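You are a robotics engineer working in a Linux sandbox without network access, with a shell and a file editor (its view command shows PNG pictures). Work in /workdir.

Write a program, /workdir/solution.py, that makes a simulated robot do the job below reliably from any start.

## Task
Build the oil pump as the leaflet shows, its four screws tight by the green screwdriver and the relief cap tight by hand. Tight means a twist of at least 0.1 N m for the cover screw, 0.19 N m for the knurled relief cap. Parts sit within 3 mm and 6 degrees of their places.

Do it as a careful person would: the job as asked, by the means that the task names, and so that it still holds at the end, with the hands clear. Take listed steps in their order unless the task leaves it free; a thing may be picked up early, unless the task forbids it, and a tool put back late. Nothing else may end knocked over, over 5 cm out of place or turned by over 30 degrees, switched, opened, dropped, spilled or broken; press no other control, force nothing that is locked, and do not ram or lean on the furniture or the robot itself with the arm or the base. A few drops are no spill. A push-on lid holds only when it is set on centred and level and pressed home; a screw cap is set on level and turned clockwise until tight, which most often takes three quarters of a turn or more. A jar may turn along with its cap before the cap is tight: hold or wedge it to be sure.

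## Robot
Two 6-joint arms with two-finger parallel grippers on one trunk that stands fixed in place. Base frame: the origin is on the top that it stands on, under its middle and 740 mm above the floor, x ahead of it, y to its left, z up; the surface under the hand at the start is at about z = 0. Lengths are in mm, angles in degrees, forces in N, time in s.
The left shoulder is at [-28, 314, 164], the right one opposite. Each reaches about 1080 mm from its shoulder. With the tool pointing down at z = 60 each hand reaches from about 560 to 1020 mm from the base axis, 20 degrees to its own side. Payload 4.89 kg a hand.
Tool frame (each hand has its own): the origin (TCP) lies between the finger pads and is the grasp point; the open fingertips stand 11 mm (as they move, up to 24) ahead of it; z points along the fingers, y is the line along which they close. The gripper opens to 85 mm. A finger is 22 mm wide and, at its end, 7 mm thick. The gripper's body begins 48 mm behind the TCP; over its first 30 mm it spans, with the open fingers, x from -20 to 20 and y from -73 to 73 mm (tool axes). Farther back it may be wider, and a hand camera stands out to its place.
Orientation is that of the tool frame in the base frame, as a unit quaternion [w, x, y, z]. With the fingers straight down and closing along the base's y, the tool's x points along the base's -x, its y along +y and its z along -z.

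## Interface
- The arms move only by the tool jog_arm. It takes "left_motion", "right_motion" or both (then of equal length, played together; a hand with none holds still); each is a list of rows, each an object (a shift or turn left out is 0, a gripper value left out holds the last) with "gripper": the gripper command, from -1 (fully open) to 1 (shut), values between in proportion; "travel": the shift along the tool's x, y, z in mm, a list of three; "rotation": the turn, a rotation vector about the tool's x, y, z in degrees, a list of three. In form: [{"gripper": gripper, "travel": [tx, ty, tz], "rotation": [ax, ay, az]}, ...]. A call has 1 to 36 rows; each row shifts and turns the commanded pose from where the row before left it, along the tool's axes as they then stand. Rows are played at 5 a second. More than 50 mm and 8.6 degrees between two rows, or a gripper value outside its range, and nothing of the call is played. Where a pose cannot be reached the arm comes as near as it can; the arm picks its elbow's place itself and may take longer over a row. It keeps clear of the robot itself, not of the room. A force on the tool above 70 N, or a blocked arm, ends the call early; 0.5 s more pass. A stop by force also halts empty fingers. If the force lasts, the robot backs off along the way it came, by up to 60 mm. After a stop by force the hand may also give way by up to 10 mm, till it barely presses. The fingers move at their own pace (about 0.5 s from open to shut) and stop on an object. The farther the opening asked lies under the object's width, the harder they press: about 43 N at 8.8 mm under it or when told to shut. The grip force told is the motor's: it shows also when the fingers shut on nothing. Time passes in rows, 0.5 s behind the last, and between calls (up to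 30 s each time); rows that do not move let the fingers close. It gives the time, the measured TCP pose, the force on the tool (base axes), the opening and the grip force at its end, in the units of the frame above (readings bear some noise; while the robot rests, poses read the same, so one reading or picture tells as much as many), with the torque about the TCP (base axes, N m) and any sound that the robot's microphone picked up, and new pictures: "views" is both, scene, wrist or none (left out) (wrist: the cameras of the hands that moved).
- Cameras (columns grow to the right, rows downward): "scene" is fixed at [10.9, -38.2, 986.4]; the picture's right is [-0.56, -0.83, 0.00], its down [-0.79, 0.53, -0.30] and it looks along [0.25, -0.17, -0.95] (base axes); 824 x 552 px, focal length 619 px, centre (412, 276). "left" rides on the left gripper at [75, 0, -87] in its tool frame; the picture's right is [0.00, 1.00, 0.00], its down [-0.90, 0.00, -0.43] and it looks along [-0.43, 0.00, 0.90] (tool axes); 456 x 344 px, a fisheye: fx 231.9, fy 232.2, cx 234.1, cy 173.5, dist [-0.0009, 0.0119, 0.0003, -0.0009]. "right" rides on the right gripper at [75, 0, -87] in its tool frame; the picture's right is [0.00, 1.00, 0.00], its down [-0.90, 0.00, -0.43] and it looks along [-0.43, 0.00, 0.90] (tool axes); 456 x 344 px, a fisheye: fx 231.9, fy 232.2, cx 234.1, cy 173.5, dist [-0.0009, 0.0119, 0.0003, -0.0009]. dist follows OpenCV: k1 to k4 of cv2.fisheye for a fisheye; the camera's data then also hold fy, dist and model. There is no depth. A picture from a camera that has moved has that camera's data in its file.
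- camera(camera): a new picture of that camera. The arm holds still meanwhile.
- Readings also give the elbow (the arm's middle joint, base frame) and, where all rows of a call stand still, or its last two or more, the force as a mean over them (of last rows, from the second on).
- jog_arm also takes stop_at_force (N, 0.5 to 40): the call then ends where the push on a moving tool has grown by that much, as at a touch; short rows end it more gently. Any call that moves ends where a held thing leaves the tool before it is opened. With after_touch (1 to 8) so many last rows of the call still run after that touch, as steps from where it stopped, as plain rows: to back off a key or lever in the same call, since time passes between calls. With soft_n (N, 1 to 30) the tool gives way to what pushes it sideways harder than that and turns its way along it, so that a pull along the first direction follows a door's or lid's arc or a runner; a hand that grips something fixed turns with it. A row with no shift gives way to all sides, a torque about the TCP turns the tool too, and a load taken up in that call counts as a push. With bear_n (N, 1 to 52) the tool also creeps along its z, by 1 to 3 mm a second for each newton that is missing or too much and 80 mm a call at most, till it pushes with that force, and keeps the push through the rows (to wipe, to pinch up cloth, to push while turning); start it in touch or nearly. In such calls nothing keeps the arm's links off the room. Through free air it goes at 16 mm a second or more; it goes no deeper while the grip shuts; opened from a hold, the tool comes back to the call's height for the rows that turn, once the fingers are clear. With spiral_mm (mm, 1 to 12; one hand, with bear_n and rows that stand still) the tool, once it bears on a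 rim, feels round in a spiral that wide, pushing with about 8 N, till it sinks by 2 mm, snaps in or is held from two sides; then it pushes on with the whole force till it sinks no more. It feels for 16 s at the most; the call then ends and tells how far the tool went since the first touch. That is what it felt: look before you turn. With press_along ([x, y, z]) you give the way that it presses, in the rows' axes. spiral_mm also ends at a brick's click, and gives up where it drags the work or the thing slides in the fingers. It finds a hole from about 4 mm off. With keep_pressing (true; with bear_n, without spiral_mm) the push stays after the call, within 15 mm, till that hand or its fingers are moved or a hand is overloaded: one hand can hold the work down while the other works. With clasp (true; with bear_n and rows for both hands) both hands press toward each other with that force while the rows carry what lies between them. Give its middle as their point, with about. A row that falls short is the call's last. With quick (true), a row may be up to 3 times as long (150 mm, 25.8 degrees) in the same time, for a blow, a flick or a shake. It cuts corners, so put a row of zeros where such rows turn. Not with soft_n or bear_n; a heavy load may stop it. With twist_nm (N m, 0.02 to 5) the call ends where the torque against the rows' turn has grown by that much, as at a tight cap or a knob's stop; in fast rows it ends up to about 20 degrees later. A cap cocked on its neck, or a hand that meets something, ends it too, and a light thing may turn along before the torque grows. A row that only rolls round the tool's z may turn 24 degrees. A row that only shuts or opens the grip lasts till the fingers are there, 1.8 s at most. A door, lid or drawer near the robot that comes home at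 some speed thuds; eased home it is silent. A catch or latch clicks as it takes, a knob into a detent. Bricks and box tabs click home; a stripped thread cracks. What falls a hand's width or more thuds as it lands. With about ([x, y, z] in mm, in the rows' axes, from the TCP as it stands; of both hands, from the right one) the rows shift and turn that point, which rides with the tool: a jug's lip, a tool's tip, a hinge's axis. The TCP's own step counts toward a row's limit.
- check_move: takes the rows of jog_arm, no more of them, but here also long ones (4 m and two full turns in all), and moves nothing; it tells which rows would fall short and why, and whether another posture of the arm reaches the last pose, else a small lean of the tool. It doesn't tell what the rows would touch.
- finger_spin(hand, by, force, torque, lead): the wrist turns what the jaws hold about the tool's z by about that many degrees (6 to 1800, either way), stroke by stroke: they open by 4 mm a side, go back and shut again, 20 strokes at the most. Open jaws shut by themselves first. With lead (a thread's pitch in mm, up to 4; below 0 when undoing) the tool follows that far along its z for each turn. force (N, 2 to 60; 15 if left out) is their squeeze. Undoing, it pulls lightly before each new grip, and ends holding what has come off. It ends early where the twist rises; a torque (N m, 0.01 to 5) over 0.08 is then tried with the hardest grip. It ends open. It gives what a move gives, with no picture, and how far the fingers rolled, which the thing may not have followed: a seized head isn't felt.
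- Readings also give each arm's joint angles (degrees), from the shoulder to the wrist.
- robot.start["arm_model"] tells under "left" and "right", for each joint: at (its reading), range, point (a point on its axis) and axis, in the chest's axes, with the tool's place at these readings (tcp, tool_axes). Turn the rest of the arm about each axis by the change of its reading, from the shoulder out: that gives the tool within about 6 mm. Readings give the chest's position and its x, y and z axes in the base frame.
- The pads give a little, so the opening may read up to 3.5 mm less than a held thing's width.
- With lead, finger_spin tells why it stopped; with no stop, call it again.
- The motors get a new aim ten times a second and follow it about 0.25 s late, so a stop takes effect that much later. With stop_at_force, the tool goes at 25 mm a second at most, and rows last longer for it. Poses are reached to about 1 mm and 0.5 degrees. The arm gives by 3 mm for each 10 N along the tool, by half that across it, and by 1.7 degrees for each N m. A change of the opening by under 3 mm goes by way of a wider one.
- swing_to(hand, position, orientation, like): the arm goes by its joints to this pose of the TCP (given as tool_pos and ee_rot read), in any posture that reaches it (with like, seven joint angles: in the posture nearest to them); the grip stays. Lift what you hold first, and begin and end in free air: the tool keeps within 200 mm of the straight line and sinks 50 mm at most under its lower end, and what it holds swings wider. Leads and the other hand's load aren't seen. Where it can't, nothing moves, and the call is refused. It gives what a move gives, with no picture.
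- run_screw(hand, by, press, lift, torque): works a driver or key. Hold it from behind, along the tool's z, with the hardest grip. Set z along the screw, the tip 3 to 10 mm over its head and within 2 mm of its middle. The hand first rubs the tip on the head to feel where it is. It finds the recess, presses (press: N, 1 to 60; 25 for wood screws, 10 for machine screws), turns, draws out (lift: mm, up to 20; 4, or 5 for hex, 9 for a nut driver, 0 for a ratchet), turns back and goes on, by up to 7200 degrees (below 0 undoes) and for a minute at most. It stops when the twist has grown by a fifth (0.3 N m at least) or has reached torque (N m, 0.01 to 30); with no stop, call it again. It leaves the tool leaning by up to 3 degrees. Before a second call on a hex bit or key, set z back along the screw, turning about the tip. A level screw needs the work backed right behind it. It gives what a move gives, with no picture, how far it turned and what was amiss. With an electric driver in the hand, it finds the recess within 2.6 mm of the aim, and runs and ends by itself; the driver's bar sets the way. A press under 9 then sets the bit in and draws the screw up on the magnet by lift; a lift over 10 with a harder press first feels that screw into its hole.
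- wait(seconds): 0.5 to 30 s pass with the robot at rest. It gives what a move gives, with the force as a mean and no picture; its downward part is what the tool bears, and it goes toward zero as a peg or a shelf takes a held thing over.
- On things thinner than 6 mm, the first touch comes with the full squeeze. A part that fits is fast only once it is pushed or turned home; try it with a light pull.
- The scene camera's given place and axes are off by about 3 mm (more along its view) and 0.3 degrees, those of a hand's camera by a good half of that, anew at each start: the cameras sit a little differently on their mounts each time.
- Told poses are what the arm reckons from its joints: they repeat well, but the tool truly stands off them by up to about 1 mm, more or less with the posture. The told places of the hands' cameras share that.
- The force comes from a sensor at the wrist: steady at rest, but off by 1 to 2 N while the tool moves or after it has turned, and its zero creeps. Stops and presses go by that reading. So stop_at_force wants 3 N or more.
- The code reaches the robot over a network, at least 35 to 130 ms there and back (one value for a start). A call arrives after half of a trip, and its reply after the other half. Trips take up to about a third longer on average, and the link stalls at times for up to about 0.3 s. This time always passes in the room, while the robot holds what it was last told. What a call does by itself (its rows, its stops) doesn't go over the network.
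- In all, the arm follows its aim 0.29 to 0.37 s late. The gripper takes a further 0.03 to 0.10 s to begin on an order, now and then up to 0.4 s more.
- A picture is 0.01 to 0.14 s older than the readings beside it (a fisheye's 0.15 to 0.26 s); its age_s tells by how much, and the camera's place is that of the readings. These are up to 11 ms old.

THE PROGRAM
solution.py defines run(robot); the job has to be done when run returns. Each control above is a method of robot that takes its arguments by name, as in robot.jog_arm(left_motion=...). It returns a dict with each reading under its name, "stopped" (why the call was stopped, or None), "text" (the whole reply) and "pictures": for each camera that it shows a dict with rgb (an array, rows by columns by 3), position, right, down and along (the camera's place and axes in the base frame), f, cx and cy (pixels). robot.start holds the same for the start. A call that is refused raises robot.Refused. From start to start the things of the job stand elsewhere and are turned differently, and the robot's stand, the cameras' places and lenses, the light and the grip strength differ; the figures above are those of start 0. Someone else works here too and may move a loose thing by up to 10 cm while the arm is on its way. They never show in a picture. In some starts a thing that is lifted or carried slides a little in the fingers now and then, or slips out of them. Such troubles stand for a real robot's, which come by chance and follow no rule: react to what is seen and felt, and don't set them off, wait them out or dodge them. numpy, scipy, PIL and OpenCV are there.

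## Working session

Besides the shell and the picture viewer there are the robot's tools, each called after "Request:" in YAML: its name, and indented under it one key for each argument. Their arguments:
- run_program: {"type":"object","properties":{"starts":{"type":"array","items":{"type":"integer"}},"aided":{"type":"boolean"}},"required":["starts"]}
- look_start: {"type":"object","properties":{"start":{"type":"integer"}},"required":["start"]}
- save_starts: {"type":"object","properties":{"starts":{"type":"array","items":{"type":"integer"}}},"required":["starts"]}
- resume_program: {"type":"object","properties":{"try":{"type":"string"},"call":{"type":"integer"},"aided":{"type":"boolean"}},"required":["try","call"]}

Start 0 reads:
time: 0.0
left_tool_pos: [465.3, -93.4, 313.1]
left_ee_rot: [0.0, 0.0, 1.0, 0.0]
left_wrist_force: [0.0, 0.0, 0.0]
left_ft_torque: [0.0, 0.0, 0.0]
left_finger_gap: 85.2
left_gripper_force: 0.1
left_joint angles: [39.9, 20.4, 0.0, 70.6, 91.0, 90.0, 39.9]
left_elbow: [169.2, 320.1, 561.9]
right_tool_pos: [360.3, -430.3, 285.4]
right_ee_rot: [0.001, 0.0, 1.0, -0.001]
right_wrist_force: [0.0, 0.0, 0.0]
right_ft_torque: [0.0, 0.0, 0.0]
right_finger_gap: 85.2
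right_gripper_force: 0.0
right_joint angles: [-28.4, -31.7, 0.0, 121.5, 89.8, 90.1, -28.5]
right_elbow: [-133.0, -307.1, 526.1]
chest position: [-0.1, -0.0, 163.9]
chest axes: [[1.0, 0.0004, 0.0], [-0.0004, 1.0, 0.0], [0.0, 0.0, 1.0]]
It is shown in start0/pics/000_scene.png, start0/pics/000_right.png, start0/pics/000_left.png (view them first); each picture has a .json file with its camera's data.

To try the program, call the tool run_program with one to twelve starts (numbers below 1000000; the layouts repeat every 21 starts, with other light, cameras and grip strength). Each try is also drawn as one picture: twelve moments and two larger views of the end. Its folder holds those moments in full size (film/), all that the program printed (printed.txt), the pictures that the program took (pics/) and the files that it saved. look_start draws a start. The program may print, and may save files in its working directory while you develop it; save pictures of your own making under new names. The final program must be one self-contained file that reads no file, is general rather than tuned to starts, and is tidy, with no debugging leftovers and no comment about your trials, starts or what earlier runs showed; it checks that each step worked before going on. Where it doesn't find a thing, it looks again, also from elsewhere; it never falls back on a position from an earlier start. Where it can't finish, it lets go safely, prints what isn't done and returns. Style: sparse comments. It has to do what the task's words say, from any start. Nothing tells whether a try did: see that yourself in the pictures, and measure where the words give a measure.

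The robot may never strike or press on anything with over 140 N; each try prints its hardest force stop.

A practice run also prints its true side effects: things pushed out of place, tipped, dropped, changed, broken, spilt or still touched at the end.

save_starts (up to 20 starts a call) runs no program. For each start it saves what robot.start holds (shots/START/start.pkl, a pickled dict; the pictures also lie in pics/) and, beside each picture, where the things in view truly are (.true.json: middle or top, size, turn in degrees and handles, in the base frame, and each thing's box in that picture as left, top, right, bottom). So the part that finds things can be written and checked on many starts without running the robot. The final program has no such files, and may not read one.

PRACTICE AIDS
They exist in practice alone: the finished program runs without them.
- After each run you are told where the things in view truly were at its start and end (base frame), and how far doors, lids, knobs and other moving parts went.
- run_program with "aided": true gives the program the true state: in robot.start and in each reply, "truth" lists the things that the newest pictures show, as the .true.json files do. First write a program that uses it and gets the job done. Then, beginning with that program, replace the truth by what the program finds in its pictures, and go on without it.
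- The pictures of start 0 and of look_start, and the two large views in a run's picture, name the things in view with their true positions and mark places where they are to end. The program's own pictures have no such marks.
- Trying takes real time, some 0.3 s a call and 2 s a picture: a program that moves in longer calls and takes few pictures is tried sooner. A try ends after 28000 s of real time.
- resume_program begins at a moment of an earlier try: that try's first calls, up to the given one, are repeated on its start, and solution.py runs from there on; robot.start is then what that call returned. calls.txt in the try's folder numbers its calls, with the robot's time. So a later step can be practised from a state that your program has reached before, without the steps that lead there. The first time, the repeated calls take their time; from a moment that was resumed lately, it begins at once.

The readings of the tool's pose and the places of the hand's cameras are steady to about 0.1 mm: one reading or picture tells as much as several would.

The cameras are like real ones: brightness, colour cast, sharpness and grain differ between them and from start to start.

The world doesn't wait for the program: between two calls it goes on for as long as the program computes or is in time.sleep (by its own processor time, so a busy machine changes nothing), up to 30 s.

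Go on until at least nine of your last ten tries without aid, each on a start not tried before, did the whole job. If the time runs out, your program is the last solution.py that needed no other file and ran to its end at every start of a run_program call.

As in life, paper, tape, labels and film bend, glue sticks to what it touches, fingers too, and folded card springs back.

```bash
cd /workdir; ls -laR . | head -50; cat start0/pics/*.json; nproc; free -g; python3 -c "import cv2, scipy, numpy; print(cv2.__version__, scipy.__version__, numpy.__version__)"
```

```text
.:
total 16
drwxr-xr-x  4 agent agent 4096 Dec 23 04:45 .
drwxr-xr-x 22 root  root  4096 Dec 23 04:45 ..
drwxr-xr-x  2 agent agent 4096 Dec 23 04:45 pics
drwxr-xr-x  3 agent agent 4096 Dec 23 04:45 start0

./pics:
total 8
drwxr-xr-x 2 agent agent 4096 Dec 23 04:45 .
drwxr-xr-x 4 agent agent 4096 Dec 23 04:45 ..

./start0:
total 12
drwxr-xr-x 3 agent agent 4096 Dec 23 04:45 .
drwxr-xr-x 4 agent agent 4096 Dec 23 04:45 ..
drwxr-xr-x 2 agent agent 4096 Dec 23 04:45 pics

./start0/pics:
total 1236
drwxr-xr-x 2 agent agent   4096 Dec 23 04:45 .
drwxr-xr-x 3 agent agent   4096 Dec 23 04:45 ..
-rw-r--r-- 1 agent agent    265 Jan  1  1970 000_left.json
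-rw-r--r-- 1 agent agent 273238 Jan  1  1970 000_left.png
-rw-r--r-- 1 agent agent    271 Jan  1  1970 000_right.json
-rw-r--r-- 1 agent agent 258713 Jan  1  1970 000_right.png
-rw-r--r-- 1 agent agent    193 Jan  1  1970 000_scene.json
-rw-r--r-- 1 agent agent 705649 Jan  1  1970 000_scene.png
{"position": [390.4, -92.7, 399.7], "right": [-0.0027, 1.0, 0.0014], "down": [0.9028, 0.0019, 0.43], "along": [0.43, 0.0025, -0.9028], "f": 231.9, "cx": 234.1, "cy": 173.5, "fy": 232.2, "dist": [-0.0009, 0.0119, 0.0003, -0.0009], "model": "fisheye", "age_s": 0.174}{"position": [284.9, -429.6, 371.9], "right": [-0.0023, 1.0, -0.0002], "down": [0.9025, 0.0022, 0.4306], "along": [0.4306, 0.0008, -0.9025], "f": 231.9, "cx": 234.1, "cy": 173.5, "fy": 232.2, "dist": [-0.0009, 0.0119, 0.0003, -0.0009], "model": "fisheye", "age_s": 0.219}{"position": [10.9, -38.2, 986.4], "right": [-0.5602, -0.8284, 0.0], "down": [-0.7893, 0.5338, -0.3034], "along": [0.2514, -0.17, -0.9528], "f": 618.9, "cx": 412.0, "cy": 276.0, "age_s": 0.079}2
               total        used        free      shared  buff/cache   available
Mem:               3           0           3           0           0           3
Swap:              0           0           0
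4.12.0 1.16.1 2.3.5
```

View /workdir/start0/pics/000_scene.png

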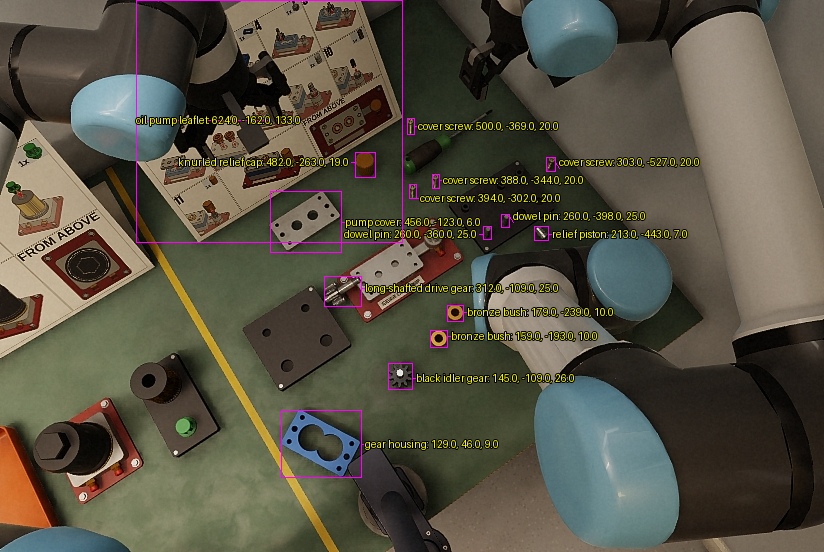

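View /workdir/start0/pics/000_right.png

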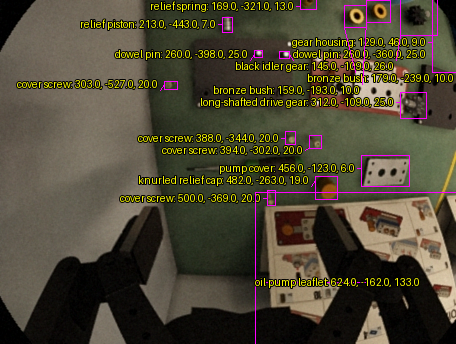

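View /workdir/start0/pics/000_left.png

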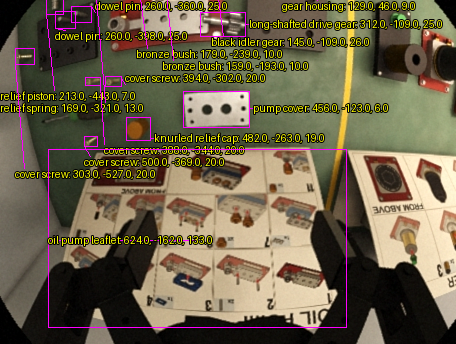

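Request:
save_starts:
  starts: [0,1,2,3,4,5,6,7,8,9,10,11,12,13,14,15,16,17,18,19]

```text
shots/0: start.pkl, pics/000_scene.true.json, pics/000_right.true.json, pics/000_left.true.json
shots/1: start.pkl, pics/000_scene.true.json, pics/000_right.true.json, pics/000_left.true.json
shots/2: start.pkl, pics/000_scene.true.json, pics/000_right.true.json, pics/000_left.true.json
shots/3: start.pkl, pics/000_scene.true.json, pics/000_right.true.json, pics/000_left.true.json
shots/4: start.pkl, pics/000_scene.true.json, pics/000_right.true.json, pics/000_left.true.json
shots/5: start.pkl, pics/000_scene.true.json, pics/000_right.true.json, pics/000_left.true.json
shots/6: start.pkl, pics/000_scene.true.json, pics/000_right.true.json, pics/000_left.true.json
shots/7: start.pkl, pics/000_scene.true.json, pics/000_right.true.json, pics/000_left.true.json
shots/8: start.pkl, pics/000_scene.true.json, pics/000_right.true.json, pics/000_left.true.json
shots/9: start.pkl, pics/000_scene.true.json, pics/000_right.true.json, pics/000_left.true.json
shots/10: start.pkl, pics/000_scene.true.json, pics/000_right.true.json, pics/000_left.true.json
shots/11: start.pkl, pics/000_scene.true.json, pics/000_right.true.json, pics/000_left.true.json
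shots/12: start.pkl, pics/000_scene.true.json, pics/000_right.true.json, pics/000_left.true.json
shots/13: start.pkl, pics/000_scene.true.json, pics/000_right.true.json, pics/000_left.true.json
shots/14: start.pkl, pics/000_scene.true.json, pics/000_right.true.json, pics/000_left.true.json
shots/15: start.pkl, pics/000_scene.true.json, pics/000_right.true.json, pics/000_left.true.json
shots/16: start.pkl, pics/000_scene.true.json, pics/000_right.true.json, pics/000_left.true.json
shots/17: start.pkl, pics/000_scene.true.json, pics/000_right.true.json, pics/000_left.true.json
shots/18: start.pkl, pics/000_scene.true.json, pics/000_right.true.json, pics/000_left.true.json
shots/19: start.pkl, pics/000_scene.true.json, pics/000_right.true.json, pics/000_left.true.json
```

Request:
look_start:
  start: 1

```text
time: 0.0
left_tool_pos: [560.0, -40.2, 311.9]
left_ee_rot: [0.0, 0.0, 1.0, 0.0]
left_wrist_force: [0.0, 0.0, 0.0]
left_ft_torque: [0.0, 0.0, 0.0]
left_finger_gap: 85.3
left_gripper_force: 0.2
left_joint angles: [31.3, 24.2, 0.0, 65.4, 89.7, 90.0, 31.3]
left_elbow: [205.2, 324.1, 551.9]
right_tool_pos: [376.8, -415.8, 321.7]
right_ee_rot: [0.0, 0.0, 1.0, 0.001]
right_wrist_force: [0.0, 0.0, 0.0]
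right_ft_torque: [0.0, 0.0, 0.0]
right_finger_gap: 85.3
right_gripper_force: 0.1
right_joint angles: [-24.3, -28.7, 0.0, 114.7, 86.0, 90.0, -24.3]
right_elbow: [-122.9, -330.0, 537.0]
chest position: [0.0, -0.0, 164.1]
chest axes: [[1.0, 0.0004, 0.0], [-0.0004, 1.0, 0.0], [0.0, 0.0, 1.0]]
pictures: runs/002_start1/pics/000_scene.png, runs/002_start1/pics/000_right.png, runs/002_start1/pics/000_left.png
```

```bash
cd /workdir; ls shots/0 shots/0/pics; python3 -c "
import json
for c in ['scene','left','right']:
    d=json.load(open(f'shots/0/pics/000_{c}.true.json'))
    print(c, type(d))
    for t in (d if isinstance(d,list) else d.items()): print(t)
"
python3 -c "
import pickle
d=pickle.load(open('shots/0/start.pkl','rb'))
for k,v in d.items():
    if k=='pictures':
        for c,p in v.items(): print(c,{a:(b if a!='rgb' else b.shape) for a,b in p.items()})
    else: print(k,repr(v))
"
```

```text
shots/0:
pics
start.pkl

shots/0/pics:
000_left.json
000_left.png
000_left.true.json
000_right.json
000_right.png
000_right.true.json
000_scene.json
000_scene.png
000_scene.true.json
scene <class 'dict'>
('time_s', 0.0)
('things', [{'name': 'dowel pin', 'centre': [260.0, -360.0, 25.0], 'size': [8.0, 8.0, 41.0], 'yaw': -90.0, 'tilt': 0, 'foot_top_z': [4.0, 45.0], 'box': [483, 226, 491, 239]}, {'name': 'dowel pin', 'centre': [260.0, -398.0, 25.0], 'size': [8.0, 8.0, 41.0], 'yaw': -90.0, 'tilt': 0, 'foot_top_z': [4.0, 45.0], 'box': [501, 214, 509, 227]}, {'name': 'gear housing', 'centre': [129.0, 46.0, 9.0], 'size': [108.0, 58.0, 18.0], 'yaw': 29.0, 'tilt': 0, 'foot_top_z': [0.0, 18.0], 'box': [281, 410, 361, 477]}, {'name': 'long-shafted drive gear', 'centre': [312.0, -109.0, 25.0], 'size': [38.0, 37.0, 67.0], 'yaw': -15.0, 'tilt': 70, 'foot_top_z': [-9.0, 60.0], 'box': [324,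 276, 361, 306]}, {'name': 'black idler gear', 'centre': [145.0, -109.0, 26.0], 'size': [38.0, 37.0, 51.0], 'yaw': -109.0, 'tilt': 0, 'foot_top_z': [0.0, 51.0], 'box': [388, 363, 412, 389]}, {'name': 'pump cover', 'centre': [456.0, -123.0, 6.0], 'size': [108.0, 58.0, 12.0], 'yaw': 92.0, 'tilt': 0, 'foot_top_z': [0.0, 12.0], 'box': [270, 191, 341, 252]}, {'name': 'bronze bush', 'centre': [179.0, -239.0, 10.0], 'size': [26.0, 26.0, 20.0], 'yaw': -152.0, 'tilt': 0, 'foot_top_z': [0.0, 20.0], 'box': [447, 305, 463, 321]}, {'name': 'bronze bush', 'centre': [159.0, -193.0, 10.0], 'size': [26.0, 26.0, 20.0], 'yaw': -88.0, 'tilt': 0, 'foot_top_z': [0.0, 20.0], 'box': [430, 330, 447, 347]}, {'name': 'relief piston', 'centre': [213.0, -443.0, 7.0], 'size': [14.0, 14.0, 22.0], 'yaw': 92.0, 'tilt': 90, 'foot_top_z': [-3.0, 17.0], 'box': [534, 226, 548, 240]}, {'name': 'relief spring', 'centre': [169.0, -321.0, 13.0], 'size': [13.0, 13.0, 26.0], 'yaw': -52.0, 'tilt': 0, 'foot_top_z': [0.0, 26.0]}, {'name': 'cover screw', 'centre': [394.0, -302.0, 20.0], 'size': [11.0, 11.0, 40.0], 'yaw': -45.0, 'tilt': 0, 'foot_top_z': [0.0, 40.0], 'box': [409, 184, 416, 198]}, {'name': 'cover screw', 'centre': [388.0, -344.0, 20.0], 'size': [11.0, 11.0, 40.0], 'yaw': 72.0, 'tilt': 0, 'foot_top_z': [0.0, 40.0], 'box': [432, 174, 439, 188]}, {'name': 'cover screw', 'centre': [500.0, -369.0, 20.0], 'size': [11.0, 11.0, 40.0], 'yaw': 130.0, 'tilt': 0, 'foot_top_z': [0.0, 40.0], 'box': [407, 118, 414, 134]}, {'name': 'cover screw', 'centre': [303.0, -527.0, 20.0], 'size': [11.0, 11.0, 40.0], 'yaw': 136.0, 'tilt': 0, 'foot_top_z': [0.0, 40.0], 'box': [546, 157, 555, 171]}, {'name': 'knurled relief cap', 'centre': [482.0, -263.0, 19.0], 'size': [32.0, 32.0, 38.0], 'yaw': -134.0, 'tilt': 0, 'foot_top_z': [0.0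, 38.0], 'box': [355, 152, 375, 177]}, {'name': 'oil pump leaflet', 'centre': [624.0, -162.0, 133.0], 'size': [420.0, 193.0, 265.0], 'yaw': -89.0, 'tilt': 0, 'foot_top_z': [0.0, 265.0], 'box': [136, 0, 402, 242]}])
left <class 'dict'>
('time_s', 0.0)
('things', [{'name': 'dowel pin', 'centre': [260.0, -360.0, 25.0], 'size': [8.0, 8.0, 41.0], 'yaw': -90.0, 'tilt': 0, 'foot_top_z': [4.0, 45.0], 'box': [71, 6, 91, 22]}, {'name': 'dowel pin', 'centre': [260.0, -398.0, 25.0], 'size': [8.0, 8.0, 41.0], 'yaw': -90.0, 'tilt': 0, 'foot_top_z': [4.0, 45.0], 'box': [55, 11, 75, 28]}, {'name': 'gear housing', 'centre': [129.0, 46.0, 9.0], 'size': [108.0, 58.0, 18.0], 'yaw': 29.0, 'tilt': 0, 'foot_top_z': [0.0, 18.0], 'box': [282, -92, 353, -25]}, {'name': 'long-shafted drive gear', 'centre': [312.0, -109.0, 25.0], 'size': [38.0, 37.0, 67.0], 'yaw': -15.0, 'tilt': 70, 'foot_top_z': [-9.0, 60.0], 'box': [200, 12, 245, 36]}, {'name': 'black idler gear', 'centre': [145.0, -109.0, 26.0], 'size': [38.0, 37.0, 51.0], 'yaw': -109.0, 'tilt': 0, 'foot_top_z': [0.0, 51.0], 'box': [211, -78, 236, -55]}, {'name': 'pump cover', 'centre': [456.0, -123.0, 6.0], 'size': [108.0, 58.0, 12.0], 'yaw': 92.0, 'tilt': 0, 'foot_top_z': [0.0, 12.0], 'box': [183, 91, 249, 127]}, {'name': 'bronze bush', 'centre': [179.0, -239.0, 10.0], 'size': [26.0, 26.0, 20.0], 'yaw': -152.0, 'tilt': 0, 'foot_top_z': [0.0, 20.0], 'box': [136, -49, 158, -30]}, {'name': 'bronze bush', 'centre': [159.0, -193.0, 10.0], 'size': [26.0, 26.0, 20.0], 'yaw': -88.0, 'tilt': 0, 'foot_top_z': [0.0, 20.0], 'box': [162, -63, 184, -44]}, {'name': 'relief piston', 'centre': [213.0, -443.0, 7.0], 'size': [14.0, 14.0, 22.0], 'yaw': 92.0, 'tilt': 90, 'foot_top_z': [-3.0, 17.0], 'box': [46, -5, 63, 14]}, {'name': 'relief spring', 'centre': [169.0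, -321.0, 13.0], 'size': [13.0, 13.0, 26.0], 'yaw': -52.0, 'tilt': 0, 'foot_top_z': [0.0, 26.0], 'box': [94, -44, 116, -25]}, {'name': 'cover screw', 'centre': [394.0, -302.0, 20.0], 'size': [11.0, 11.0, 40.0], 'yaw': -45.0, 'tilt': 0, 'foot_top_z': [0.0, 40.0], 'box': [105, 76, 121, 86]}, {'name': 'cover screw', 'centre': [388.0, -344.0, 20.0], 'size': [11.0, 11.0, 40.0], 'yaw': 72.0, 'tilt': 0, 'foot_top_z': [0.0, 40.0], 'box': [85, 77, 100, 85]}, {'name': 'cover screw', 'centre': [500.0, -369.0, 20.0], 'size': [11.0, 11.0, 40.0], 'yaw': 130.0, 'tilt': 0, 'foot_top_z': [0.0, 40.0], 'box': [84, 136, 97, 146]}, {'name': 'cover screw', 'centre': [303.0, -527.0, 20.0], 'size': [11.0, 11.0, 40.0], 'yaw': 136.0, 'tilt': 0, 'foot_top_z': [0.0, 40.0], 'box': [15, 48, 34, 64]}, {'name': 'knurled relief cap', 'centre': [482.0, -263.0, 19.0], 'size': [32.0, 32.0, 38.0], 'yaw': -134.0, 'tilt': 0, 'foot_top_z': [0.0, 38.0], 'box': [126, 117, 150, 140]}, {'name': 'oil pump leaflet', 'centre': [624.0, -162.0, 133.0], 'size': [420.0, 193.0, 265.0], 'yaw': -89.0, 'tilt': 0, 'foot_top_z': [0.0, 265.0], 'box': [48, 149, 346, 327]}])
right <class 'dict'>
('time_s', 0.0)
('things', [{'name': 'dowel pin', 'centre': [260.0, -360.0, 25.0], 'size': [8.0, 8.0, 41.0], 'yaw': -90.0, 'tilt': 0, 'foot_top_z': [4.0, 45.0], 'box': [279, 51, 289, 58]}, {'name': 'dowel pin', 'centre': [260.0, -398.0, 25.0], 'size': [8.0, 8.0, 41.0], 'yaw': -90.0, 'tilt': 0, 'foot_top_z': [4.0, 45.0], 'box': [254, 50, 262, 57]}, {'name': 'gear housing', 'centre': [129.0, 46.0, 9.0], 'size': [108.0, 58.0, 18.0], 'yaw': 29.0, 'tilt': 0, 'foot_top_z': [0.0, 18.0], 'box': [432, -13, 488, 72]}, {'name': 'long-shafted drive gear', 'centre': [312.0, -109.0, 25.0], 'size': [38.0, 37.0, 67.0], 'yaw': -15.0, 'tilt': 70, 'foot_top_z':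 [-9.0, 60.0], 'box': [400, 92, 426, 118]}, {'name': 'black idler gear', 'centre': [145.0, -109.0, 26.0], 'size': [38.0, 37.0, 51.0], 'yaw': -109.0, 'tilt': 0, 'foot_top_z': [0.0, 51.0], 'box': [400, -3, 437, 35]}, {'name': 'pump cover', 'centre': [456.0, -123.0, 6.0], 'size': [108.0, 58.0, 12.0], 'yaw': 92.0, 'tilt': 0, 'foot_top_z': [0.0, 12.0], 'box': [361, 155, 409, 186]}, {'name': 'bronze bush', 'centre': [179.0, -239.0, 10.0], 'size': [26.0, 26.0, 20.0], 'yaw': -152.0, 'tilt': 0, 'foot_top_z': [0.0, 20.0], 'box': [344, 5, 366, 27]}, {'name': 'bronze bush', 'centre': [159.0, -193.0, 10.0], 'size': [26.0, 26.0, 20.0], 'yaw': -88.0, 'tilt': 0, 'foot_top_z': [0.0, 20.0], 'box': [366, 0, 390, 22]}, {'name': 'relief piston', 'centre': [213.0, -443.0, 7.0], 'size': [14.0, 14.0, 22.0], 'yaw': 92.0, 'tilt': 90, 'foot_top_z': [-3.0, 17.0], 'box': [222, 17, 232, 32]}, {'name': 'relief spring', 'centre': [169.0, -321.0, 13.0], 'size': [13.0, 13.0, 26.0], 'yaw': -52.0, 'tilt': 0, 'foot_top_z': [0.0, 26.0], 'box': [300, -5, 316, 9]}, {'name': 'cover screw', 'centre': [394.0, -302.0, 20.0], 'size': [11.0, 11.0, 40.0], 'yaw': -45.0, 'tilt': 0, 'foot_top_z': [0.0, 40.0], 'box': [309, 135, 321, 148]}, {'name': 'cover screw', 'centre': [388.0, -344.0, 20.0], 'size': [11.0, 11.0, 40.0], 'yaw': 72.0, 'tilt': 0, 'foot_top_z': [0.0, 40.0], 'box': [285, 131, 295, 144]}, {'name': 'cover screw', 'centre': [500.0, -369.0, 20.0], 'size': [11.0, 11.0, 40.0], 'yaw': 130.0, 'tilt': 0, 'foot_top_z': [0.0, 40.0], 'box': [267, 190, 275, 205]}, {'name': 'cover screw', 'centre': [303.0, -527.0, 20.0], 'size': [11.0, 11.0, 40.0], 'yaw': 136.0, 'tilt': 0, 'foot_top_z': [0.0, 40.0], 'box': [164, 81, 177, 89]}, {'name': 'knurled relief cap', 'centre': [482.0, -263.0, 19.0], 'size': [32.0, 32.0, 38.0], 'yaw':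 -134.0, 'tilt': 0, 'foot_top_z': [0.0, 38.0], 'box': [315, 176, 337, 199]}, {'name': 'oil pump leaflet', 'centre': [624.0, -162.0, 133.0], 'size': [420.0, 193.0, 265.0], 'yaw': -89.0, 'tilt': 0, 'foot_top_z': [0.0, 265.0], 'box': [255, 192, 485, 373]}])
stopped None
text 'time: 0.0\nleft_tool_pos: [465.3, -93.4, 313.1]\nleft_ee_rot: [0.0, 0.0, 1.0, 0.0]\nleft_wrist_force: [0.0, 0.0, 0.0]\nleft_ft_torque: [0.0, 0.0, 0.0]\nleft_finger_gap: 85.2\nleft_gripper_force: 0.1\nleft_joint angles: [39.9, 20.4, 0.0, 70.6, 91.0, 90.0, 39.9]\nleft_elbow: [169.2, 320.1, 561.9]\nright_tool_pos: [360.3, -430.3, 285.4]\nright_ee_rot: [0.001, 0.0, 1.0, -0.001]\nright_wrist_force: [0.0, 0.0, 0.0]\nright_ft_torque: [0.0, 0.0, 0.0]\nright_finger_gap: 85.2\nright_gripper_force: 0.0\nright_joint angles: [-28.4, -31.7, 0.0, 121.5, 89.8, 90.1, -28.5]\nright_elbow: [-133.0, -307.1, 526.1]\nchest position: [-0.1, -0.0, 163.9]\nchest axes: [[1.0, 0.0004, 0.0], [-0.0004, 1.0, 0.0], [0.0, 0.0, 1.0]]'
time 0.0
left_tool_pos [465.3, -93.4, 313.1]
left_ee_rot [0.0, 0.0, 1.0, 0.0]
left_wrist_force [0.0, 0.0, 0.0]
left_ft_torque [0.0, 0.0, 0.0]
left_finger_gap 85.2
left_gripper_force 0.1
left_joint angles [39.9, 20.4, 0.0, 70.6, 91.0, 90.0, 39.9]
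left_elbow [169.2, 320.1, 561.9]
right_tool_pos [360.3, -430.3, 285.4]
right_ee_rot [0.001, 0.0, 1.0, -0.001]
right_wrist_force [0.0, 0.0, 0.0]
right_ft_torque [0.0, 0.0, 0.0]
right_finger_gap 85.2
right_gripper_force 0.0
right_joint angles [-28.4, -31.7, 0.0, 121.5, 89.8, 90.1, -28.5]
right_elbow [-133.0, -307.1, 526.1]
chest position [-0.1, -0.0, 163.9]
chest axes [[1.0, 0.0004, 0.0], [-0.0004, 1.0, 0.0], [0.0, 0.0, 1.0]]
scene {'position': array([ 10.9, -38.2, 986.4]), 'right': array([-0.5602, -0.8284,  0.    ]), 'down': array([-0.7893,  0.5338, -0.3034]), 'along': array([ 0.2514, -0.17  , -0.9528]), 'f': 618.9, 'cx': 412.0, 'cy': 276.0, 'age_s': 0.079, 'rgb': (552, 824, 3)}
right {'position': array([ 284.9, -429.6,  371.9]), 'right': array([-2.3e-03,  1.0e+00, -2.0e-04]), 'down': array([0.9025, 0.0022, 0.4306]), 'along': array([ 4.306e-01,  8.000e-04, -9.025e-01]), 'f': 231.9, 'cx': 234.1, 'cy': 173.5, 'fy': 232.2, 'dist': array([-0.0009,  0.0119,  0.0003, -0.0009]), 'model': 'fisheye', 'age_s': 0.219, 'rgb': (344, 456, 3)}
left {'position': array([390.4, -92.7, 399.7]), 'right': array([-0.0027,  1.    ,  0.0014]), 'down': array([0.9028, 0.0019, 0.43  ]), 'along': array([ 0.43  ,  0.0025, -0.9028]), 'f': 231.9, 'cx': 234.1, 'cy': 173.5, 'fy': 232.2, 'dist': array([-0.0009,  0.0119,  0.0003, -0.0009]), 'model': 'fisheye', 'age_s': 0.174, 'rgb': (344, 456, 3)}
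arm_model {'left': {'at': [39.9, 20.43, 0.0, 70.61, 91.04, 90.0, 39.91], 'range': [[-170.0, 170.0], [-95.0, 112.0], [0.0, 0.0], [2.0, 164.0], [-66.0, 273.0], [-170.0, 170.0], [-175.0, 175.0]], 'point': [[60.0, 420.0, 0.0], [-28.5, 314.1, 0.0], [-28.5, 314.1, 0.0], [169.3, 319.5, 398.3], [470.0, 68.1, 391.2], [388.6, -29.3, 391.2], [465.3, -93.5, 291.2]], 'axis': [[0.0, 0.0, -1.0], [0.6414, 0.7672, 0.0], [0.0, 0.0, 0.0], [0.6414, 0.7672, 0.0], [-0.6414, -0.7672, 0.0], [0.7672, -0.6414, 0.0001], [-0.0001, 0.0001, 1.0]], 'slides': [False, False, False, False, False, False, False], 'tcp': [465.3, -93.5, 149.2], 'tool_axes': [[-1.0, -0.0003, -0.0001], [-0.0003, 1.0, -0.0001], [0.0001, -0.0001, -1.0]]}, 'right': {'at': [-28.45, -31.71, 0.0, 121.47, 89.85, 90.06, -28.46], 'range': [[-170.0, 170.0], [-95.0, 112.0], [0.0, 0.0], [2.0, 164.0], [-66.0, 273.0], [-170.0, 170.0], [-175.0, 175.0]], 'point': [[60.0, -420.0, 0.0], [125.7, -298.7, 0.0], [125.7, -298.7, 0.0], [-133.1, -307.4, 361.6], [211.6, -494.2, 363.3], [272.1, -382.5, 363.3], [360.1, -430.3, 263.4]], 'axis': [[0.0, 0.0, 1.0], [0.4764, 0.8792, 0.0], [0.0, 0.0, 0.0], [0.4764, 0.8792, 0.0], [-0.4764, -0.8792, 0.0], [-0.8792, 0.4764, -0.0016], [0.0009, -0.0017, -1.0]], 'slides': [False, False, False, False, False, False, False], 'tcp': [360.2, -430.6, 121.4], 'tool_axes': [[-1.0, -0.0002, -0.0009], [-0.0002, 1.0, -0.0017], [0.0009, -0.0017, -1.0]]}}
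```

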